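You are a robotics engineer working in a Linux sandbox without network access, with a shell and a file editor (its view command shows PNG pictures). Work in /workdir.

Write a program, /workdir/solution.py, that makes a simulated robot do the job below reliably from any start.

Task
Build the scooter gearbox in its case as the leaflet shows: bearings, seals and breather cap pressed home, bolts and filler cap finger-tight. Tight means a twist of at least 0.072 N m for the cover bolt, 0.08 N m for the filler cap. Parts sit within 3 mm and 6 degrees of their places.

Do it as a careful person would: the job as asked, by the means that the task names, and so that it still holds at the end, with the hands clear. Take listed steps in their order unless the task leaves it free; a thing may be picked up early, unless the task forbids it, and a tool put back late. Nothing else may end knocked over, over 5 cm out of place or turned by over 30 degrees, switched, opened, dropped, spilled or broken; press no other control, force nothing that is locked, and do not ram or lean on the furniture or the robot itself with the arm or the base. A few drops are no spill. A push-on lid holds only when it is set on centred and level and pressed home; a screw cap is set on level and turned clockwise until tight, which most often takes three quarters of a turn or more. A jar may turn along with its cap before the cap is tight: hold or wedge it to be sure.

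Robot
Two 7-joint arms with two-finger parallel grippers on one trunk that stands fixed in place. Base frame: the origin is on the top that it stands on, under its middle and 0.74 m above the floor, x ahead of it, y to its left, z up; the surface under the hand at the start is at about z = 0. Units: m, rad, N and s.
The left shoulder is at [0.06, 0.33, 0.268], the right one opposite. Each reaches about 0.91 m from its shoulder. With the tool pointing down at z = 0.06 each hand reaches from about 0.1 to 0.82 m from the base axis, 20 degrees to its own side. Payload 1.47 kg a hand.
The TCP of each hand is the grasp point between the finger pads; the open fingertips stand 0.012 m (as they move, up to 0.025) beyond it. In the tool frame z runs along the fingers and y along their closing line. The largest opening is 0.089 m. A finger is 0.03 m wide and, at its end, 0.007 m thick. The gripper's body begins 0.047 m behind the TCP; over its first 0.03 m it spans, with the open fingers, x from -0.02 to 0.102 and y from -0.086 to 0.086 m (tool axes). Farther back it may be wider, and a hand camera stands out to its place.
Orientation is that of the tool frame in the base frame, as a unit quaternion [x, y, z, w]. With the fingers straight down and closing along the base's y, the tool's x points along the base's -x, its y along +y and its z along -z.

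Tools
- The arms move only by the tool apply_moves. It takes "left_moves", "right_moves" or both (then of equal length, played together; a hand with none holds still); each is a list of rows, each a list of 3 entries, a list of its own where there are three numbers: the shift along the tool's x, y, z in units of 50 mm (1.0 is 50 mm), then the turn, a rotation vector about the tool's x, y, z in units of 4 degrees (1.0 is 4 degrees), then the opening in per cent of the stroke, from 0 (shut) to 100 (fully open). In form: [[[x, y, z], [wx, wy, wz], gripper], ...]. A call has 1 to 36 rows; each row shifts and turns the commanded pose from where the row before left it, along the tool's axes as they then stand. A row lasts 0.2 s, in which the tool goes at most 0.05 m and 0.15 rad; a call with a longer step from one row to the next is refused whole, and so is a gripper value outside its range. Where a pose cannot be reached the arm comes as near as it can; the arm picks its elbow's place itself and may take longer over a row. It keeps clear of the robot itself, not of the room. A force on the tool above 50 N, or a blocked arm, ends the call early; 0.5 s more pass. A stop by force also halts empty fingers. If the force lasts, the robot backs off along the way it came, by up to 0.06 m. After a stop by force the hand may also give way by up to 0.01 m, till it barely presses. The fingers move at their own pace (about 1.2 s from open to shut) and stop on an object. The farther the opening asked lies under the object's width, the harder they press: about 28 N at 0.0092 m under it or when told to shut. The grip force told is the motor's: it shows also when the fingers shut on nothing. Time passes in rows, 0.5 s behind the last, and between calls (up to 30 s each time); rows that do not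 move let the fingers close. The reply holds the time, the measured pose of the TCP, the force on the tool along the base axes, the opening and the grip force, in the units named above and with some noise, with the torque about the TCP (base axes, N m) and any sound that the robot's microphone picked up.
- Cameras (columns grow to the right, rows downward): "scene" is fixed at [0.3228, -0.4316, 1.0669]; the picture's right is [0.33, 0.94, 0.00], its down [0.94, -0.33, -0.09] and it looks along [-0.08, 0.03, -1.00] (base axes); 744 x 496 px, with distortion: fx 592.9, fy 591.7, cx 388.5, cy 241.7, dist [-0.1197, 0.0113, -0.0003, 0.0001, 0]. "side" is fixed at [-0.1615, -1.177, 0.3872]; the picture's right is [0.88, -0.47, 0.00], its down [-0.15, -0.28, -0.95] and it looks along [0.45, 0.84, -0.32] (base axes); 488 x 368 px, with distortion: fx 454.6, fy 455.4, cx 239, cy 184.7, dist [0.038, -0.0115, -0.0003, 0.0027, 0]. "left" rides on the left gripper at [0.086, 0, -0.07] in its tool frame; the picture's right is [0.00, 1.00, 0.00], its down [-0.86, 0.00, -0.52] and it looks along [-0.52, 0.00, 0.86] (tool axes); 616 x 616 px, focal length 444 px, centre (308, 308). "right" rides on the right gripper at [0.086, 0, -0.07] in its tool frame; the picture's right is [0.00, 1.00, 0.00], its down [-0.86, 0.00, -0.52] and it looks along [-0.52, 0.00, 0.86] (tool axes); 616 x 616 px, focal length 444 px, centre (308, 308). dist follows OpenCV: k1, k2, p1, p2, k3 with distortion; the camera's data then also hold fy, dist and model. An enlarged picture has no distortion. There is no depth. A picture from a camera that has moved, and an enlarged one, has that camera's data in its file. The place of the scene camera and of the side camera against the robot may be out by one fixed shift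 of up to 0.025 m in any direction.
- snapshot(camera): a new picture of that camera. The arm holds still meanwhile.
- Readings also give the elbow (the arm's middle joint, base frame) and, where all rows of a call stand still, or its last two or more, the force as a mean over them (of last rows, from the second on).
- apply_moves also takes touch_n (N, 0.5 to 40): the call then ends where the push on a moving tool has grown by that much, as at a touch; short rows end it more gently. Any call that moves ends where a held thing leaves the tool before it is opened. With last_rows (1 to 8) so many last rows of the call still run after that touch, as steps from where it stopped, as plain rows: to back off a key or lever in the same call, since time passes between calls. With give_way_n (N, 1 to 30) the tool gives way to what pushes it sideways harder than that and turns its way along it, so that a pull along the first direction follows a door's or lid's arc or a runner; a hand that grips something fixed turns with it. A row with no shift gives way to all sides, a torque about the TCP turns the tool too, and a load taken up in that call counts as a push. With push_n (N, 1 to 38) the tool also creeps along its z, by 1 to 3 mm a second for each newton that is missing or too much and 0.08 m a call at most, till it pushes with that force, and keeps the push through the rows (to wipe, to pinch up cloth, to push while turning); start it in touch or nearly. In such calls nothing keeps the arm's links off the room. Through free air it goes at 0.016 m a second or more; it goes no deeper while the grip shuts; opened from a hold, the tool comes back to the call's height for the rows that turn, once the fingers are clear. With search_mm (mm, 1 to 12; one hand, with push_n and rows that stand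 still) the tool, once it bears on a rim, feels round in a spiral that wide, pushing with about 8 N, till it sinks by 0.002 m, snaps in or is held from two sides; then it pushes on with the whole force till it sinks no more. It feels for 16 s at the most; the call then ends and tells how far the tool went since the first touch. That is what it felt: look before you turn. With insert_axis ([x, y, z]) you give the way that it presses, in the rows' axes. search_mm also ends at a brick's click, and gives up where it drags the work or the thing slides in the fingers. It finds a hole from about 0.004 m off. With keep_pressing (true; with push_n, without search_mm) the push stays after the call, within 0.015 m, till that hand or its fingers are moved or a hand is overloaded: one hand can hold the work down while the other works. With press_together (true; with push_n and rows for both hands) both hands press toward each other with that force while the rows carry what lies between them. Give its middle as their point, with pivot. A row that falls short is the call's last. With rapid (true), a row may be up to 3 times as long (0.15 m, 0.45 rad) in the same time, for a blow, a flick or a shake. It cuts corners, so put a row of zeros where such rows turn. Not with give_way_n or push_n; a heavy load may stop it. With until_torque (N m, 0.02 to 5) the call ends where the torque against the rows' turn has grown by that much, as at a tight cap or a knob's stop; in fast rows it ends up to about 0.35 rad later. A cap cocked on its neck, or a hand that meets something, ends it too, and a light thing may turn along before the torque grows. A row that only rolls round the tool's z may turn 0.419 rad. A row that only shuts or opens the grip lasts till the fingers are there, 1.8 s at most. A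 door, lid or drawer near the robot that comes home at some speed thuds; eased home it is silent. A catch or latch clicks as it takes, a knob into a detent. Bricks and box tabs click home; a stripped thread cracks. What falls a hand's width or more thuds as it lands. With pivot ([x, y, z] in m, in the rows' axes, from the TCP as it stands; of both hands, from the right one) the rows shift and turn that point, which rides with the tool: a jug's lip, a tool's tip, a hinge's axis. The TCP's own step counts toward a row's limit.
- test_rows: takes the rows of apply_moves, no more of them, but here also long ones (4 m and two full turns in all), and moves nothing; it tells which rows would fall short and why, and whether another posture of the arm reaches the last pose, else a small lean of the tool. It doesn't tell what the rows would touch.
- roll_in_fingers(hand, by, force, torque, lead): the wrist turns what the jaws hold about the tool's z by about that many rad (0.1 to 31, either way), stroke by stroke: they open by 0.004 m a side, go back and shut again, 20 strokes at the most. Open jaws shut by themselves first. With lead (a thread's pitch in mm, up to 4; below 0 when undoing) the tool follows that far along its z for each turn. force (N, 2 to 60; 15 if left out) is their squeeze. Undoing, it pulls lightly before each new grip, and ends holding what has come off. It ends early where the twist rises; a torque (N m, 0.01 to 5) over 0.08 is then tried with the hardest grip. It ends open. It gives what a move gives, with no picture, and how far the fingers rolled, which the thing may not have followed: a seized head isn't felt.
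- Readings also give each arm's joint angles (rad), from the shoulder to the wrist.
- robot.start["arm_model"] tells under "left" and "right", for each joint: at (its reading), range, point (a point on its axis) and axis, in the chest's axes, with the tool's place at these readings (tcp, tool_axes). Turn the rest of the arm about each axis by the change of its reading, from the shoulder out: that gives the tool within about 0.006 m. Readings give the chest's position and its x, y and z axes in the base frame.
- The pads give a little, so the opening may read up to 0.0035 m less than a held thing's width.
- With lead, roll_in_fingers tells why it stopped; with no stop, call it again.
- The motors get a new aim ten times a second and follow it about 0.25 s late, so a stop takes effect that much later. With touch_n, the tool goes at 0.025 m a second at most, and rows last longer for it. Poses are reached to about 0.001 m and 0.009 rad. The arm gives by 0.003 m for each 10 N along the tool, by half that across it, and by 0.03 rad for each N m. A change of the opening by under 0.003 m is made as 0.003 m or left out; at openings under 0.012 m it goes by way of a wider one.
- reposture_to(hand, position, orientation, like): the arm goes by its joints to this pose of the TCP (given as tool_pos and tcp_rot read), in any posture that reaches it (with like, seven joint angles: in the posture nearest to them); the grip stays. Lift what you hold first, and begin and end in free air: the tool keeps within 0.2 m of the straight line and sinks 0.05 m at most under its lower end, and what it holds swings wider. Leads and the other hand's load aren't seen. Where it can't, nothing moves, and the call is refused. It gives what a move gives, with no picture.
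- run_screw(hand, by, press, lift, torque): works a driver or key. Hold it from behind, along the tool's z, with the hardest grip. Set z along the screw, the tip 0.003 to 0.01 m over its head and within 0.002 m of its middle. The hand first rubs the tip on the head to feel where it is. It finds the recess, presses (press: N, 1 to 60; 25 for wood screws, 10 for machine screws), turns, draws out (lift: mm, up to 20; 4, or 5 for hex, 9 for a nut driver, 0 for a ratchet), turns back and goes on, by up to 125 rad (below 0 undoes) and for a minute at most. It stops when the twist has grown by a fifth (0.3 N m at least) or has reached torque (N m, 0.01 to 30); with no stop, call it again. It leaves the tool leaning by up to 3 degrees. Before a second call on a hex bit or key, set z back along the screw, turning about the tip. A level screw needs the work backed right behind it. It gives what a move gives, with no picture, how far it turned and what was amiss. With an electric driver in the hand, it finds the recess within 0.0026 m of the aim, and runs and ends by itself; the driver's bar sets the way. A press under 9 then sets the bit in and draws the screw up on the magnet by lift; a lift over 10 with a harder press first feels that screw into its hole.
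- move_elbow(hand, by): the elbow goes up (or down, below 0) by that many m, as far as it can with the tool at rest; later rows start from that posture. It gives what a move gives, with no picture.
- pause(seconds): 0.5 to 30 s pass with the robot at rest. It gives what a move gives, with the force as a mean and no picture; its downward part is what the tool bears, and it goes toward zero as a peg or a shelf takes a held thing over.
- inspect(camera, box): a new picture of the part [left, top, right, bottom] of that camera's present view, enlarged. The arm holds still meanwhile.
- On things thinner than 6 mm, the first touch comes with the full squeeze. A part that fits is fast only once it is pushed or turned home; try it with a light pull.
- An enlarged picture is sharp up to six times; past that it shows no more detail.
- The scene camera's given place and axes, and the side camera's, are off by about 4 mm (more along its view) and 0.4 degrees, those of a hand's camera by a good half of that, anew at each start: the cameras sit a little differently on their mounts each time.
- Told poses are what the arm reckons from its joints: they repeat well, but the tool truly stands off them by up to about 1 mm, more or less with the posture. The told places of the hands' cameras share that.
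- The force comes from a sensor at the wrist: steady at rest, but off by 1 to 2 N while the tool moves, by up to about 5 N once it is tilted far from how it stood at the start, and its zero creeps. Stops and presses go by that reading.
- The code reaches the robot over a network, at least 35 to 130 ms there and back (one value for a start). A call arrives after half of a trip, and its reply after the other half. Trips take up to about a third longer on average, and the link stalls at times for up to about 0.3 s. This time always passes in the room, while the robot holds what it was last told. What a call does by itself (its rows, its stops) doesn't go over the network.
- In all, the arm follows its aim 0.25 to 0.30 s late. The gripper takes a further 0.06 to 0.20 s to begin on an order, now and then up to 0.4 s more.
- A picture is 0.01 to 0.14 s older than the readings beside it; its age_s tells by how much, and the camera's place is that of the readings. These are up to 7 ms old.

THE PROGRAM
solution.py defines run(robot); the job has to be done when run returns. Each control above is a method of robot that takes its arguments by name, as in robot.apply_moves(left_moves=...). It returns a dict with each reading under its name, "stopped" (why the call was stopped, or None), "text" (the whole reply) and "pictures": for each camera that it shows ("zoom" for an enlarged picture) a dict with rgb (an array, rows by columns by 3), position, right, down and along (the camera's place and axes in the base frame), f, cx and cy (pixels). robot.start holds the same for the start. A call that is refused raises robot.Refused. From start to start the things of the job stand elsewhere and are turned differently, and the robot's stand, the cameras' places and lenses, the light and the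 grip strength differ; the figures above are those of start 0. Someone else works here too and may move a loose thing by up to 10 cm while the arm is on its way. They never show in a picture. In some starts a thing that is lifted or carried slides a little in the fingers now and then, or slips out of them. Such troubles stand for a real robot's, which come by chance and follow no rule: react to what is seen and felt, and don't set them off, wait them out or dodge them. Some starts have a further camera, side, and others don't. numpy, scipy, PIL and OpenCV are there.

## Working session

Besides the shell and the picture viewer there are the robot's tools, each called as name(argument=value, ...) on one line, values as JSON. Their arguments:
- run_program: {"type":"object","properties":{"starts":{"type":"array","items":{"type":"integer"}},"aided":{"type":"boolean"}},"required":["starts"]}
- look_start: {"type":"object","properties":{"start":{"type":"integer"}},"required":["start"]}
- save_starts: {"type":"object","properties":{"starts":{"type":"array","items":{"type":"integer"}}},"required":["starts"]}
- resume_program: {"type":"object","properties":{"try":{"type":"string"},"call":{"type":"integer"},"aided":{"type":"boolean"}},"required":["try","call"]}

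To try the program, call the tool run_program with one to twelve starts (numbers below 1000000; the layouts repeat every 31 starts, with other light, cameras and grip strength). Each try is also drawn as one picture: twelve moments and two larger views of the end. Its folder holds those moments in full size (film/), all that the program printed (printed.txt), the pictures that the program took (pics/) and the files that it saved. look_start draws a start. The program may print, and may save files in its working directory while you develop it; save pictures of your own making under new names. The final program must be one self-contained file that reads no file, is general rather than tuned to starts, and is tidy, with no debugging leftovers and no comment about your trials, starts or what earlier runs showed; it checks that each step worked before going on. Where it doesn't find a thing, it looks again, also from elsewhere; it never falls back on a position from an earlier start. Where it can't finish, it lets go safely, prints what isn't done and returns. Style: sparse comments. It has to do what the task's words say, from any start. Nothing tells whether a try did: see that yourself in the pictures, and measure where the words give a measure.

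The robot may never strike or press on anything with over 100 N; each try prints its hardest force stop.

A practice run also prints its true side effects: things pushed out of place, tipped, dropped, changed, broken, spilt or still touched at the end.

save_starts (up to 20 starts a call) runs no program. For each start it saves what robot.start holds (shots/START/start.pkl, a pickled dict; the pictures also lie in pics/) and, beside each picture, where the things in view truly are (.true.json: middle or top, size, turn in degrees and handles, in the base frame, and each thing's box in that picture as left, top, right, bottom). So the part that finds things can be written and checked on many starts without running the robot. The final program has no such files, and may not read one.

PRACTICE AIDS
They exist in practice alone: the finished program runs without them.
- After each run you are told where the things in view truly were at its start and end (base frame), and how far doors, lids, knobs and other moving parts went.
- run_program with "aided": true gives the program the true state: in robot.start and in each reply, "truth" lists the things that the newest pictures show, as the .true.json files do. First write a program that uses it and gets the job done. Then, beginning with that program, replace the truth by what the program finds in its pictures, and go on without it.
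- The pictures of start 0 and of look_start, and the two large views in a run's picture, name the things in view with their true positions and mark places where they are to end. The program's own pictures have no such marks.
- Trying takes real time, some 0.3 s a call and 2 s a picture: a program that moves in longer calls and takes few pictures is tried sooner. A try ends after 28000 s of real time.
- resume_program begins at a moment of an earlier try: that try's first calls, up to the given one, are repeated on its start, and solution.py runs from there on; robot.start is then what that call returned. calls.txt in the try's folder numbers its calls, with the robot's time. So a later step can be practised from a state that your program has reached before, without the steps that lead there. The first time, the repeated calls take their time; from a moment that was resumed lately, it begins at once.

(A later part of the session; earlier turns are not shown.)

```bash
cd /workdir && ls && wc -l src/* dev/* && cat src/a_head.py src/b_parts.py
```

```text
dev
pics
runs
shots
solution.py
src
start0
   69 src/a_head.py
  148 src/b_parts.py
  232 src/c_vision.py
  150 src/d_hand.py
  128 src/e_bench.py
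  157 src/f_job.py
   76 src/z_dev.py
   77 dev/base0.py
   10 dev/build.py
    0 dev/case_fit.pkl
   32 dev/g1.py
   17 dev/g2.py
   13 dev/g3.py
   20 dev/g4.py
   62 dev/geo.py
   32 dev/m1.py
   44 dev/m2.py
    9 dev/mont.py
   57 dev/off.py
   21 dev/rect.py
    4 dev/show.sh
   16 dev/t1.py
   18 dev/t2.py
   28 dev/t3.py
   14 dev/t4.py
   26 dev/t5.py
 1460 total
"""Builds the scooter gearbox with the right hand, in the order of the leaflet.

Lengths are in mm and angles in rad. Poses are 4 x 4 matrices in the robot's base frame.
"""
from dataclasses import dataclass
from itertools import combinations, permutations, product

import cv2
import numpy as np
from scipy import ndimage
from scipy.spatial.transform import Rotation

DEG = np.pi / 180


class Trouble(Exception):
    """A step did not work this time."""


class GiveUp(Exception):
    """The job cannot go on."""


# Poses

def pose(xyz=(0, 0, 0), turn=(0, 0, 0)):
    matrix = np.eye(4)
    matrix[:3, :3] = Rotation.from_rotvec(turn).as_matrix()
    matrix[:3, 3] = xyz
    return matrix


def level(x, y, z, yaw=0.0):
    return pose((x, y, z), (0, 0, yaw))


def upright(x, y, z, yaw, pitch=0.0):
    """Tool pose with the fingers down; the camera looks towards the bearing yaw."""
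    return level(x, y, z, yaw) @ pose(turn=(0, np.pi - pitch, 0))


def carry(matrix, points):
    return np.asarray(points, float) @ matrix[:3, :3].T + matrix[:3, 3]


def inverse(matrix):
    return np.linalg.inv(matrix)


def turn_of(matrix):
    return Rotation.from_matrix(matrix[:3, :3]).as_rotvec()


def yaw_of(matrix):
    return np.arctan2(-matrix[0, 1], matrix[1, 1])


def tilt_of(matrix):
    return np.arccos(min(1.0, abs(matrix[2, 2])))


def wrap(angle, period=2 * np.pi):
    return (angle + period / 2) % period - period / 2


def distance(a, b):
    return float(np.hypot(a[0] - b[0], a[1] - b[1]))


# Shapes. An edge point is x, y, z, its outward normal, and the side from which it shows (0: any, 1: near, -1: far).

def circle(radius, z, x=0.0, y=0.0, side=0):
    angles = np.linspace(0, 2 * np.pi, int(np.clip(5 * radius, 24, 80)), endpoint=False)
    c, s = np.cos(angles), np.sin(angles)
    return np.c_[x + radius * c, y + radius * s, z + 0 * c, c, s, side + 0 * c]


def rings(z, *radii):
    return np.vstack([circle(radius, z) for radius in radii])


def moved(edges, by):
    return np.c_[carry(by, edges[:, :3]), edges[:, 3:5] @ by[:2, :2].T, edges[:, 5]]


def repeated(edges, count):
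    return np.vstack([moved(edges, level(0, 0, 0, 2 * np.pi * i / count)) for i in range(count)])


def straight(x, y_from, y_to, z):
    return np.linspace((x, y_from, z, 1, 0, 0), (x, y_to, z, 1, 0, 0), 8)


# The case, its gasket and its cover share one plan, with x towards the output shaft.
INPUT, COUNTER, OUTPUT = (-57.9, 0.0), (-7.72, 0.0), (46.5, 0.0)
BOLT_HOLES = ((87.55, 45.47), (-87.55, -35.33), (87.55, -45.47), (-87.55, 35.33))
DOWEL_HOLES = ((-17.87, 58.3), (44.5, -61.25))
NIPPLE, FILLER_HOLE = (6.35, 34.13), (8.4, -34.14)
CAVITY = ((INPUT, 32.5), (COUNTER, 46.3), (OUTPUT, 48.2))
WALL, LUG = 6.0, 11.0


def beyond_cavity(points):
    angles = np.linspace(0, 2 * np.pi, 180, endpoint=False)
    normals = np.c_[np.cos(angles), np.sin(angles)]
    support = np.max([normals @ centre + radius for centre, radius in CAVITY], 0)
    return (np.asarray(points)[..., :2] @ normals.T - support).max(-1)


def contour(grown, z):
    """The cavity's outline, grown outwards."""
    corners = np.vstack([circle(radius + grown, 0, *centre)[:, :2] for centre, radius in CAVITY])
    hull = cv2.convexHull(corners.astype(np.float32))[:, 0].astype(float)
    loop = np.vstack([hull, hull[:1]])
    run = np.r_[0, np.cumsum(np.linalg.norm(np.diff(loop, axis=0), axis=1))]
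    at = np.arange(0, run[-1], 2.5)
    x, y = (np.interp(at, run, loop[:, i]) for i in (0, 1))
    normal = np.c_[np.roll(y, -1) - np.roll(y, 1), np.roll(x, 1) - np.roll(x, -1)]
    return np.c_[x, y, z + 0 * x, normal / np.linalg.norm(normal, axis=1, keepdims=True), 0 * x]


def flange(z, bolt_radius, dowel_radius, hollow):
    outer = contour(WALL, z)
    edges = [contour(0, z)] if hollow else []
    for centre in BOLT_HOLES + DOWEL_HOLES:
        lug = circle(LUG, z, *centre)
        outer = outer[np.linalg.norm(outer[:, :2] - centre, axis=1) > LUG + 1]
        edges += [lug[beyond_cavity(lug) > WALL + 1],
                  circle(bolt_radius if centre in BOLT_HOLES else dowel_radius, z, *centre)]
    return np.vstack(edges + [outer])


# Tints as log(red / green) and log(green / blue) with their spreads, then brightness against the surroundings.
TINTS = {
    "table": (0.24, 0.26, 0.10, 0.20, 0.0, 9.0),
    "wood": (0.23, 0.35, 0.13, 0.20, 0.0, 9.0),
    "grey": (0.04, 0.02, 0.12, 0.18, 0.0, 9.0),
    "bright": (0.04, 0.03, 0.13, 0.20, 0.9, 9.0),
    "dark": (0.03, 0.0, 0.12, 0.18, 0.0, 0.95),
    "hole": (0.17, 0.14, 0.18, 0.24, 0.0, 1.0),
    "blue": (-0.32, -0.42, 0.25, 0.25, 0.0, 9.0),
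    "red": (0.78, 0.10, 0.22, 0.15, 0.0, 9.0),
    "brown": (0.47, 0.17, 0.12, 0.13, 0.0, 9.0),
    "orange": (0.58, 0.73, 0.20, 0.30, 0.0, 9.0),
    "yellow": (0.18, 0.64, 0.16, 0.20, 0.0, 9.0),
    "green": (-0.34, 0.27, 0.20, 0.20, 0.0, 9.0),
}


@dataclass(frozen=True, eq=False)
class Kind:
    """A kind of part; its frame lies in the middle of its top face.

    It is searched for by its rims and by the tints at its probes, and measured by its edges, which repeat
    with the period. It lies raised above the table if it comes on a stand.
    """
    name: str
    height: float
    radius: float
    rims: np.ndarray
    probes: tuple
    edges: np.ndarray
    period: float = 0.0
    raised: float = 0.0

    @property
    def top(self):
        return self.height + self.raised


def ring_part(name, height, radius, radii, *probes):
    probes = [(tint, circle(at, 0)) for tint, at in probes] + [("table", circle(radius + 5, -height / 2))]
    return Kind(name, height, radius, rings(0, *radii), tuple(probes), rings(0, *radii))


def shaft(name, height, radius, face, *steps):
    probes = (("bright", circle(3.0, 0)), ("grey", circle(radius - 2, 24 - height, side=1)),
              ("wood", circle(17, 10 - height, side=1)))
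    edges = np.vstack([circle(face, 0)] + [circle(*step, side=1) for step in steps])
    return Kind(name, height, radius, circle(face, 0), probes, edges, raised=6)


def gear(name, height, radius, hub, recess, hole, raised):
    probes = (("grey", circle(hub[-1] - 2.5, 0)), ("grey", circle(recess[0] + 2, recess[1])))
    edges = np.vstack([rings(0, *hub), repeated(circle(*hole), 6)])
    return Kind(name, height, radius, np.vstack([rings(0, *hub), circle(*recess)]), probes, edges, 60 * DEG, raised)


def flange_part(name, height, holes, hollow, tint, raised=0.0, more=np.zeros((0, 6))):
    edges = flange(0, *holes, hollow)
    return Kind(name, height, 105, edges, ((tint, contour(3, 0)),), np.vstack([edges, more]), 360 * DEG, raised)


LARGE_BEARING = ring_part("large bearing", 12, 20, (9.16, 11.16, 17.34, 19.06), ("dark", 14.2), ("bright", 10.2))
MEDIUM_BEARING = ring_part("medium bearing", 11, 17.5, (8.16, 10.16, 14.86, 16.58), ("blue", 12.5))
SMALL_BEARING = ring_part("small bearing", 10, 16, (6.7, 8.66, 13.38, 15.04), ("red", 11))
DOWEL = ring_part("dowel", 18, 6, (3.94, 5.14), ("bright", 4.6), ("hole", 1.5))
OUTPUT_SEAL = ring_part("output seal", 9, 16, (8.6, 15.24), ("dark", 10.2), ("dark", 13.5))
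INPUT_SEAL = ring_part("input seal", 9, 13, (7.76, 12.12), ("brown", 10))
BREATHER = ring_part("breather cap", 15, 7.4, (5.5, 7.2), ("dark", 1.5), ("dark", 4.6))
FILLER = ring_part("filler cap", 21, 12.5, (11.9,), ("orange", 3), ("orange", 9))
OUTPUT_SHAFT = shaft("output shaft", 92, 12, 6.22, (9.75, -68), (12, -68), (12, -84))
INPUT_SHAFT = shaft("input shaft", 82, 10.5, 5.54, (7.35, -57))
COUNTERSHAFT = gear("countershaft", 52, 39, (5.56,), (31.9, -31), (4.88, -33.7, 22.0), 6)
FINAL_GEAR = gear("final gear", 22, 43, (9.87, 15.02), (34.85, -10), (5.93, -12.55, 24.95), 0)
WASHER = Kind("thrust washer", 2, 13, rings(0, 7.7, 13), (("yellow", circle(10.3, 0)), ("hole", circle(3, 0))),
              rings(0, 7.7, 13), raised=14)
RAILS = repeated(np.vstack([straight(x, side * 13, side * 19, -2) for x in (7, 11.2) for side in (1, -1)]), 2)
BOLT = Kind("bolt", 36, 8.5, circle(6.8, 0), (("yellow", circle(4, 0)), ("yellow", circle(7, -9))),
            np.vstack([repeated(straight(6.5, -3, 3, 0), 6), circle(8.5, -11, side=1)]), 60 * DEG)
CASE = flange_part("case", 63.7, (4.05, 6.06), True, "grey")
GASKET = flange_part("gasket", 2, (4.5, 6.3), True, "green", 12)
COVER = flange_part("cover", 6, (4.48, 6.24), False, "grey", more=np.vstack(
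    [circle(radius, 12, *centre) for centre, radii in ((INPUT, (13.17, 18.1)), (OUTPUT, (16.19, 21.12)))
     for radius in radii] + [circle(6.08, 3, *FILLER_HOLE)]))
```

```bash
cd /workdir && cat src/c_vision.py src/d_hand.py
```

```text
# Vision

LENS = np.array([86.0, 0.0, -70.0])
LENS_AXES = np.array([[0, -0.8546, -0.5193], [1, 0, 0], [0, -0.5193, 0.8546]])
FOCAL, PIXELS = 444.0, 616


def sample(image, uv):
    uv = uv.astype(np.float32)
    return cv2.remap(image, uv[..., 0], uv[..., 1], cv2.INTER_LINEAR, borderMode=cv2.BORDER_REPLICATE)


def gradients(image, blur):
    """Slopes of each colour channel as parts of the local brightness."""
    smooth = cv2.GaussianBlur(image, (0, 0), blur)
    light = 8 * (cv2.GaussianBlur(image, (0, 0), 3).mean(2, keepdims=True) + 25)
    return cv2.Sobel(smooth, cv2.CV_32F, 1, 0) / light, cv2.Sobel(smooth, cv2.CV_32F, 0, 1) / light


class View:
    """A picture of the hand camera. The mount, shared by all views, corrects the camera's told place."""

    def __init__(self, picture, tool, mount):
        self.rgb = np.asarray(picture["rgb"], np.float32)
        axes = np.stack([picture[k] for k in ("right", "down", "along")], 1)
        self.told = pose(1000 * np.asarray(picture["position"]), turn_of(axes))
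        self.f = picture["f"]
        self.centre = np.array([picture["cx"], picture["cy"]]) - 0.5
        self.tool = tool
        self.mount = mount
        self.smooth = cv2.GaussianBlur(self.rgb, (0, 0), 0.7)
        self.slopes = gradients(self.rgb, 1.0)

    @property
    def camera(self):
        return self.told @ self.mount

    def project(self, points):
        local = carry(inverse(self.camera), points)
        return self.centre + self.f * local[..., :2] / np.maximum(local[..., 2:], 1.0)

    def shows(self, uv, margin=3):
        return (uv > margin).all(-1) & (uv < np.array(self.rgb.shape[1::-1]) - 1 - margin).all(-1)

    def grain(self, point):
        """Size of a pixel at a point."""
        return carry(inverse(self.camera), point)[2] / self.f

    def foot(self, height):
        """Where the middle of the picture meets a level plane."""
        camera = self.camera
        ray = camera[:3, :3] @ np.r_[(np.array(self.rgb.shape[1::-1]) / 2 - self.centre) / self.f, 1]
        return camera[:3, 3] + ray * (height - camera[2, 3]) / ray[2]

    def sighted(self, edges, place):
        """The edge points that can show in this picture: places, outward normals and pixels."""
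        points = carry(place, edges[:, :3])
        outward = edges[:, 3:5] @ place[:3, :2].T
        uv = self.project(points)
        sight = self.camera[:3, 3] - points
        facing = (outward * sight).sum(1) / np.linalg.norm(sight, axis=1)
        seen = self.shows(uv) & ((edges[:, 5] == 0) | (facing * edges[:, 5] > 0.08))
        return points[seen], outward[seen], uv[seen]

    def colours(self, probe, place):
        uv = self.sighted(probe, place)[2]
        return sample(self.smooth, uv[None])[0] + 2 if len(uv) else np.zeros((0, 3))

    def tinted(self, kind, place):
        """How well the colours at a place suit a kind of part, from 0 to 1."""
        around = self.colours(circle(kind.radius + 5, -kind.height / 2), place)
        light = np.median(around.mean(1)) if len(around) else self.smooth.mean()
        shares = []
        for tint, probe in kind.probes:
            colours = self.colours(probe, place)
            if len(colours) < 4:
                return 0.0
            a, b, spread_a, spread_b, darkest, brightest = TINTS[tint]
            off = (np.log(colours[:, :2] / colours[:, 1:]) - (a, b)) / (spread_a, spread_b)
            lit = colours.mean(1) / light
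            shares.append(np.mean((lit > darkest) * (lit < brightest) / (1 + (off ** 2).sum(1) ** 3)))
        return float(np.prod(np.clip(np.array(shares) / 0.7, 0, 1)))

    def match(self, edges, place, reach):
        """For each edge point in sight: its place, its normal in the picture, how far off the nearest edge is."""
        points, outward, uv = self.sighted(edges, place)
        if not len(points):
            return points, uv, np.zeros(0), np.zeros(0)
        along = self.project(points + 0.1 * np.cross(place[:3, 2], outward)) - uv
        normal = along[:, ::-1] * (1, -1) / np.linalg.norm(along, axis=1, keepdims=True)
        window = max(1.5, reach / self.grain(points.mean(0)))
        steps = np.arange(-np.ceil(window + 1), np.ceil(window + 1) + 0.1, 0.5)
        probes = uv[:, None] + steps[:, None] * normal[:, None]
        gx, gy = (sample(slope, probes) for slope in self.slopes)
        nx, ny = normal.T[:, :, None, None]
        across = np.linalg.norm(gx * nx + gy * ny, axis=2)
        askew = np.linalg.norm(gy * nx - gx * ny, axis=2)
        before, here, after = across[:, :-2], across[:, 1:-1], across[:, 2:]
        peak = (here > before) & (here >= after) & (here > 0.012) & (here > 2 * askew[:, 1:-1])
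        merit = peak * np.sqrt(here) * np.exp(-(steps[1:-1] / window) ** 2)
        pick = np.arange(len(points)), merit.argmax(1)
        a, b, c = before[pick], here[pick], after[pick]
        offset = steps[1:-1][pick[1]] + 0.25 * (a - c) / np.minimum(a - 2 * b + c, -1e-9)
        found = merit[pick] > 0
        return points, normal, np.where(found, offset, 0), found * b / (b + 0.02)


class Plan:
    """A view redrawn on the xy plane of a frame, with the directions of its edges."""

    def __init__(self, view, frame, half, step):
        self.frame, self.step = frame, step
        self.middle = int(half / step)
        axis = np.arange(-self.middle, self.middle + 1) * step
        x, y = np.meshgrid(axis, axis)
        self.points = carry(frame, np.stack([x, y, 0 * x], -1))
        uv = view.project(self.points)
        self.valid = view.shows(uv)
        coarse = step / view.grain(frame[:3, 3])
        source = cv2.GaussianBlur(view.rgb, (0, 0), coarse / 2) if coarse > 1.3 else view.rgb
        self.rgb = sample(source, uv)
        gx, gy = gradients(self.rgb, 0.7)
        doubled = ((gx + 1j * gy) ** 2).sum(2) * self.valid
        self.directions = (doubled / (abs(doubled) + 0.025 ** 2)).astype(np.complex64)

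    def response(self, edges):
        """How well the edges fit, from 0 to 1, with their origin at each cell."""
        cells = edges[:, :2] / self.step
        half = int(abs(cells).max()) + 2
        kernel = np.zeros((2 * half + 1, 2 * half + 1), np.complex64)
        column, row = (np.round(cells).astype(int) + half).T
        np.add.at(kernel, (row, column), (edges[:, 3] + 1j * edges[:, 4]) ** 2 / len(edges))
        return sum(cv2.filter2D(part(self.directions).copy(), -1, part(kernel).copy(), borderType=cv2.BORDER_CONSTANT)
                   for part in (np.real, np.imag))

    def agreement(self, edges):
        """How well edges given in the plan's frame fit, from 0 to 1."""
        column, row = np.clip(np.round(edges[:, :2] / self.step).astype(int) + self.middle, 0, 2 * self.middle).T
        fits = (self.directions[row, column] * (edges[:, 3] - 1j * edges[:, 4]) ** 2).real
        return float(fits.sum() / max(self.valid[row, column].sum(), 0.6 * len(edges)))

    def peaks(self, score, least, apart, count):
        tops = (score > least) & (score == ndimage.maximum_filter(score, 2 * int(apart / self.step) + 1))
        cells = np.argwhere(tops)[np.argsort(-score[tops])[:count]]
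        return [(float(score[tuple(cell)]), tuple(cell)) for cell in cells]

    def frame_at(self, cell):
        return self.frame @ level((cell[1] - self.middle) * self.step, (cell[0] - self.middle) * self.step, 0)


def best_turn(view, edges, place, period):
    """Turns a pose about its axis to where the edges fit best; gives how well they do, and the pose."""
    count = int(period * np.linalg.norm(edges[:, :2], axis=1).max()) + 3
    places = [place @ level(0, 0, 0, period * i / count) for i in range(count)]
    return max(((float(np.mean([0, *view.match(edges, turned, 0.7)[3]])), turned) for turned in places),
               key=lambda entry: entry[0])


def search_round(view, kind, centre, half):
    """Likely poses of a round part whose top lies on the xy plane of the frame centre."""
    step = max(0.7 * view.grain(centre[:3, 3]), half / 350, 0.2)
    heights = np.unique(kind.rims[:, 2])
    plans = [Plan(view, centre @ level(0, 0, z), half + kind.radius, step) for z in heights]
    scores = np.mean([plan.response(kind.rims[kind.rims[:, 2] == z]) for plan, z in zip(plans, heights)], 0)
    guesses = [(score, plans[-1].frame_at(cell)) for score, cell in plans[-1].peaks(scores, 0.3, 4, 80)]
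    if kind.period:
        return [best_turn(view, kind.edges, place, kind.period) for _, place in guesses if view.tinted(kind, place) > 0.4]
    return guesses


def search_flange(view, kind, centre, half):
    """Likely poses of the case, gasket or cover, from pairs of holes."""
    plan = Plan(view, centre, half + kind.radius, 0.7)
    lugs = np.max([plan.response(circle(radius, 0)) for radius in (4.2, 6.1)], 0) + plan.response(circle(LUG, 0))
    found = [(cell[1] - plan.middle + 1j * (cell[0] - plan.middle)) * plan.step for _, cell in plan.peaks(lugs, 0.7, 8, 20)]
    holes = [complex(*hole) for hole in BOLT_HOLES + DOWEL_HOLES]
    guesses = []
    for (p, q), (a, b) in product(combinations(found, 2), permutations(holes, 2)):
        if abs(abs(q - p) / abs(b - a) - 1) < 0.04:
            yaw = np.angle((q - p) / (b - a))
            origin = (p + q - (a + b) * np.exp(1j * yaw)) / 2
            guesses.append(centre @ level(origin.real, origin.imag, 0, yaw))
    guesses.sort(key=lambda guess: -plan.agreement(moved(kind.rims, inverse(centre) @ guess)))
    fitted = [fit([view], kind.edges, guess, (3, 3, 4, 0.01, 0.01, 0.03), (3, 1.5)) for guess in guesses[:2]]
    return [(share, place) for place, share in fitted]


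def search(view, kind, centre=None, half=190):
    """The poses at which a part shows in a view, with scores from 0 to 1, the best first."""
    centre = level(*view.foot(kind.top)) if centre is None else centre
    guesses = (search_flange if kind.period > np.pi else search_round)(view, kind, centre, half)
    scored = [(score * view.tinted(kind, place), place) for score, place in guesses]
    return sorted((entry for entry in scored if entry[0] > 0.3), key=lambda entry: -entry[0])


def fit(views, edges, start, spread, reaches=(1.0, 0.5, 0.25), mount_spread=None):
    """Moves a thing's edges onto those in the views; gives its pose and the share of edges that were found.

    spread tells how far the pose may be from start: along, then about, the thing's own axes.
    With mount_spread the camera's mount is fitted as well; its turns are about the tool's axes.
    """
    spreads = np.r_[spread, mount_spread if mount_spread is not None else []]
    mount = views[0].mount
    first_mount = mount.copy()
    change = np.zeros(len(spreads))
    place = start
    for reach in np.repeat(reaches, 3):
        rows, targets, hits = [np.diag(1 / spreads)], [-change / spreads], []
        for view in views:
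            points, normal, offset, weight = view.match(edges, place, reach)
            camera = view.camera
            local = carry(inverse(camera), points)
            grain = local[:, 2] / view.f
            pull = np.c_[normal, -(normal * local[:, :2]).sum(1) / local[:, 2]]
            world = pull @ camera[:3, :3].T
            slope = np.c_[world @ start[:3, :3], np.cross(points - place[:3, 3], world) @ start[:3, :3]]
            if mount_spread is not None:
                slope = np.c_[slope, -pull, -np.cross(local, pull) @ LENS_AXES.T]
            miss = offset * grain
            noise = np.maximum(0.06, 0.5 * grain)
            trust = np.sqrt(weight / (1 + (miss / np.maximum(0.5 * reach, 0.6 * grain)) ** 2) ** 2) / noise
            rows.append(slope * trust[:, None])
            targets.append(miss * trust)
            hits.append((weight > 0) & (abs(miss) < np.maximum(0.15, 0.9 * grain)))
        change += np.linalg.lstsq(np.vstack(rows), np.concatenate(targets), rcond=None)[0]
        place = start @ pose(change[:3], change[3:6])
        if mount_spread is not None:
            mount[:] = first_mount @ pose(change[6:9], change[9:] @ LENS_AXES)
    hits = np.concatenate(hits)
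    return place, float(hits.sum() / max(len(hits), 20))


# The arm

STROKE = 88.8
SHOULDER = np.array([60.0, -330.0, 268.0])
GIVE = np.array([0.14, 0.14, 0.3])  # mm for each N


def tip_reach(opening):
    """How far the fingertips stand beyond the TCP."""
    return float(np.interp(opening, (0, 13, 27, 40, 53, 71, 89), (24.2, 24.8, 24.8, 24.0, 22.5, 18.2, 12.1)))


def bearing_of(point):
    return np.arctan2(point[1] - SHOULDER[1], point[0] - SHOULDER[0])


def wrist_angle(point, yaw):
    return wrap(bearing_of(point) + np.pi - yaw)


def plain_posture(tool):
    """Joint angles that keep the whole arm in one upright plane."""
    wrist = tool[:3, 3] - 247 * tool[:3, 2]
    out, up = distance(wrist, SHOULDER) - 76, wrist[2] - SHOULDER[2]
    upper, fore, upper_bend, fore_bend = 297.7, 351.2, 0.1773, 0.2225
    span = np.clip(np.hypot(out, up), 60, upper + fore - 1)
    lift = np.arctan2(up, out) + np.arccos((upper ** 2 + span ** 2 - fore ** 2) / (2 * upper * span))
    shoulder = np.pi / 2 - lift - upper_bend
    elbow = np.pi - np.arccos((upper ** 2 + fore ** 2 - span ** 2) / (2 * upper * fore)) + upper_bend + fore_bend
    angles = bearing_of(wrist), shoulder, 0, elbow, 0, np.pi - elbow - shoulder, wrist_angle(wrist, yaw_of(tool))
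    return [float(angle) for angle in angles]


class Hand:
    def __init__(self, robot, side):
        self.robot, self.side = robot, side
        self.reply = robot.start
        self.asked = STROKE
        self.mount = np.eye(4)
        self.aim = self.pose
        self.snapped = False

    def reading(self, name):
        return np.asarray(self.reply[f"{self.side}_{name}"], float)

    @property
    def pose(self):
        return pose(1000 * self.reading("tool_pos"), Rotation.from_quat(self.reading("tcp_rot")).as_rotvec())

    @property
    def xyz(self):
        return 1000 * self.reading("tool_pos")

    @property
    def opening(self):
        return 1000 * float(self.reading("opening"))

    @property
    def tips(self):
        """Height of the fingertips."""
        return self.xyz[2] - tip_reach(self.opening)

    @property
    def force(self):
        return self.reading("force")

    def use(self, control, **arguments):
        """Calls a control; gives the reason if it was stopped."""
        self.reply = getattr(self.robot, control)(**arguments)
        self.snapped |= any(line.startswith("heard") and "snap" in line for line in self.reply["text"].splitlines())
        return self.reply["stopped"]

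    def follow(self, path, **options):
        """Takes the commanded pose through a list of poses, one for each row."""
        grip = float(np.clip(100 * self.asked / STROKE, 0, 100))
        for first in range(0, len(path), 36):
            poses = [self.aim] + list(path[first:first + 36])
            steps = [inverse(a) @ b for a, b in zip(poses, poses[1:])]
            rows = [[list(np.round(step[:3, 3] / 50, 6)), list(np.round(turn_of(step) / (4 * DEG), 6)), grip]
                    for step in steps]
            stopped = self.use("apply_moves", **{f"{self.side}_moves": rows}, **options)
            self.aim = poses[-1]
            if stopped or "push_n" in options:
                self.aim = min(poses, key=lambda p: np.linalg.norm(p[:3, 3] - self.xyz)
                               + 50 * np.linalg.norm(turn_of(inverse(p) @ self.pose))).copy()
                self.aim[2, 3] = self.xyz[2] - GIVE[2] * self.force[2] * ("push_n" in options)
            error = inverse(self.aim) @ self.pose
            note("err", self.xyz - self.aim[:3, 3], self.aim[:3, :3] @ turn_of(error) / DEG)
            if np.linalg.norm(self.force) < 3 and np.linalg.norm([*error[:3, 3], *(100 * turn_of(error))]) > 2.5:
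                self.aim = self.pose
            if stopped:
                return stopped
        return None

    def stay(self, rows, **options):
        return self.follow([self.aim] * rows, **options)

    def line(self, target, step=40.0, rest=0, **options):
        shift, turn = target[:3, 3] - self.aim[:3, 3], turn_of(inverse(self.aim) @ target)
        count = int(max(np.linalg.norm(shift) / step, np.linalg.norm(turn) / 0.14)) + 1
        path = [pose(shift * i / count) @ self.aim @ pose(turn=turn * i / count) for i in range(1, count + 1)]
        return self.follow(path + [target] * rest, **options)

    def shift(self, x=0.0, y=0.0, z=0.0, **options):
        return self.line(pose((x, y, z)) @ self.aim, **options)

    def rise_to(self, height, **options):
        if self.aim[2, 3] < height - 1:
            return self.shift(z=height - self.aim[2, 3], **options)
        return None

    def grip(self, opening):
        self.asked = opening
        self.stay(2)

    def bear_down(self, force):
        """Builds up a straight push, cancelling the side force that the arm's give brings."""
        for _ in range(8):
            wanting = force - self.force[2]
            if wanting < 1.5 or self.shift(*GIVE * (*self.force[:2], -min(wanting + 1, 13)), step=1.5):
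                break

    def travel(self, target):
        """Goes through free air, by the joints where the robot finds a way and else in a line."""
        try:
            stopped = self.use("reposture_to", hand=self.side, position=list(target[:3, 3] / 1000),
                               orientation=list(Rotation.from_matrix(target[:3, :3]).as_quat()),
                               like=plain_posture(target))
            self.aim = self.pose if stopped else target
        except self.robot.Refused:
            self.line(target)

    def view(self, box=None):
        if box is None:
            picture = self.robot.snapshot(camera=self.side)["pictures"][self.side]
        else:
            picture = self.robot.inspect(camera=self.side, box=[int(v) for v in box])["pictures"]["zoom"]
        return View(picture, self.pose, self.mount)

    def view_of(self, points, margin):
        """An enlarged picture that takes in the points and a margin round them."""
        local = (carry(inverse(self.pose), np.atleast_2d(points)) - LENS) @ LENS_AXES
        depth = np.maximum(local[:, 2:], 20)
        uv = PIXELS / 2 + FOCAL * local[:, :2] / depth
        low, high = (uv - FOCAL * margin / depth).min(0), (uv + FOCAL * margin / depth).max(0)
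        size = int(np.clip((high - low).max(), PIXELS / 6 + 1, PIXELS))
        left, top = np.clip((low + high - size) / 2, 0, PIXELS - size).astype(int)
        return self.view((left, top, left + size, top + size))
```

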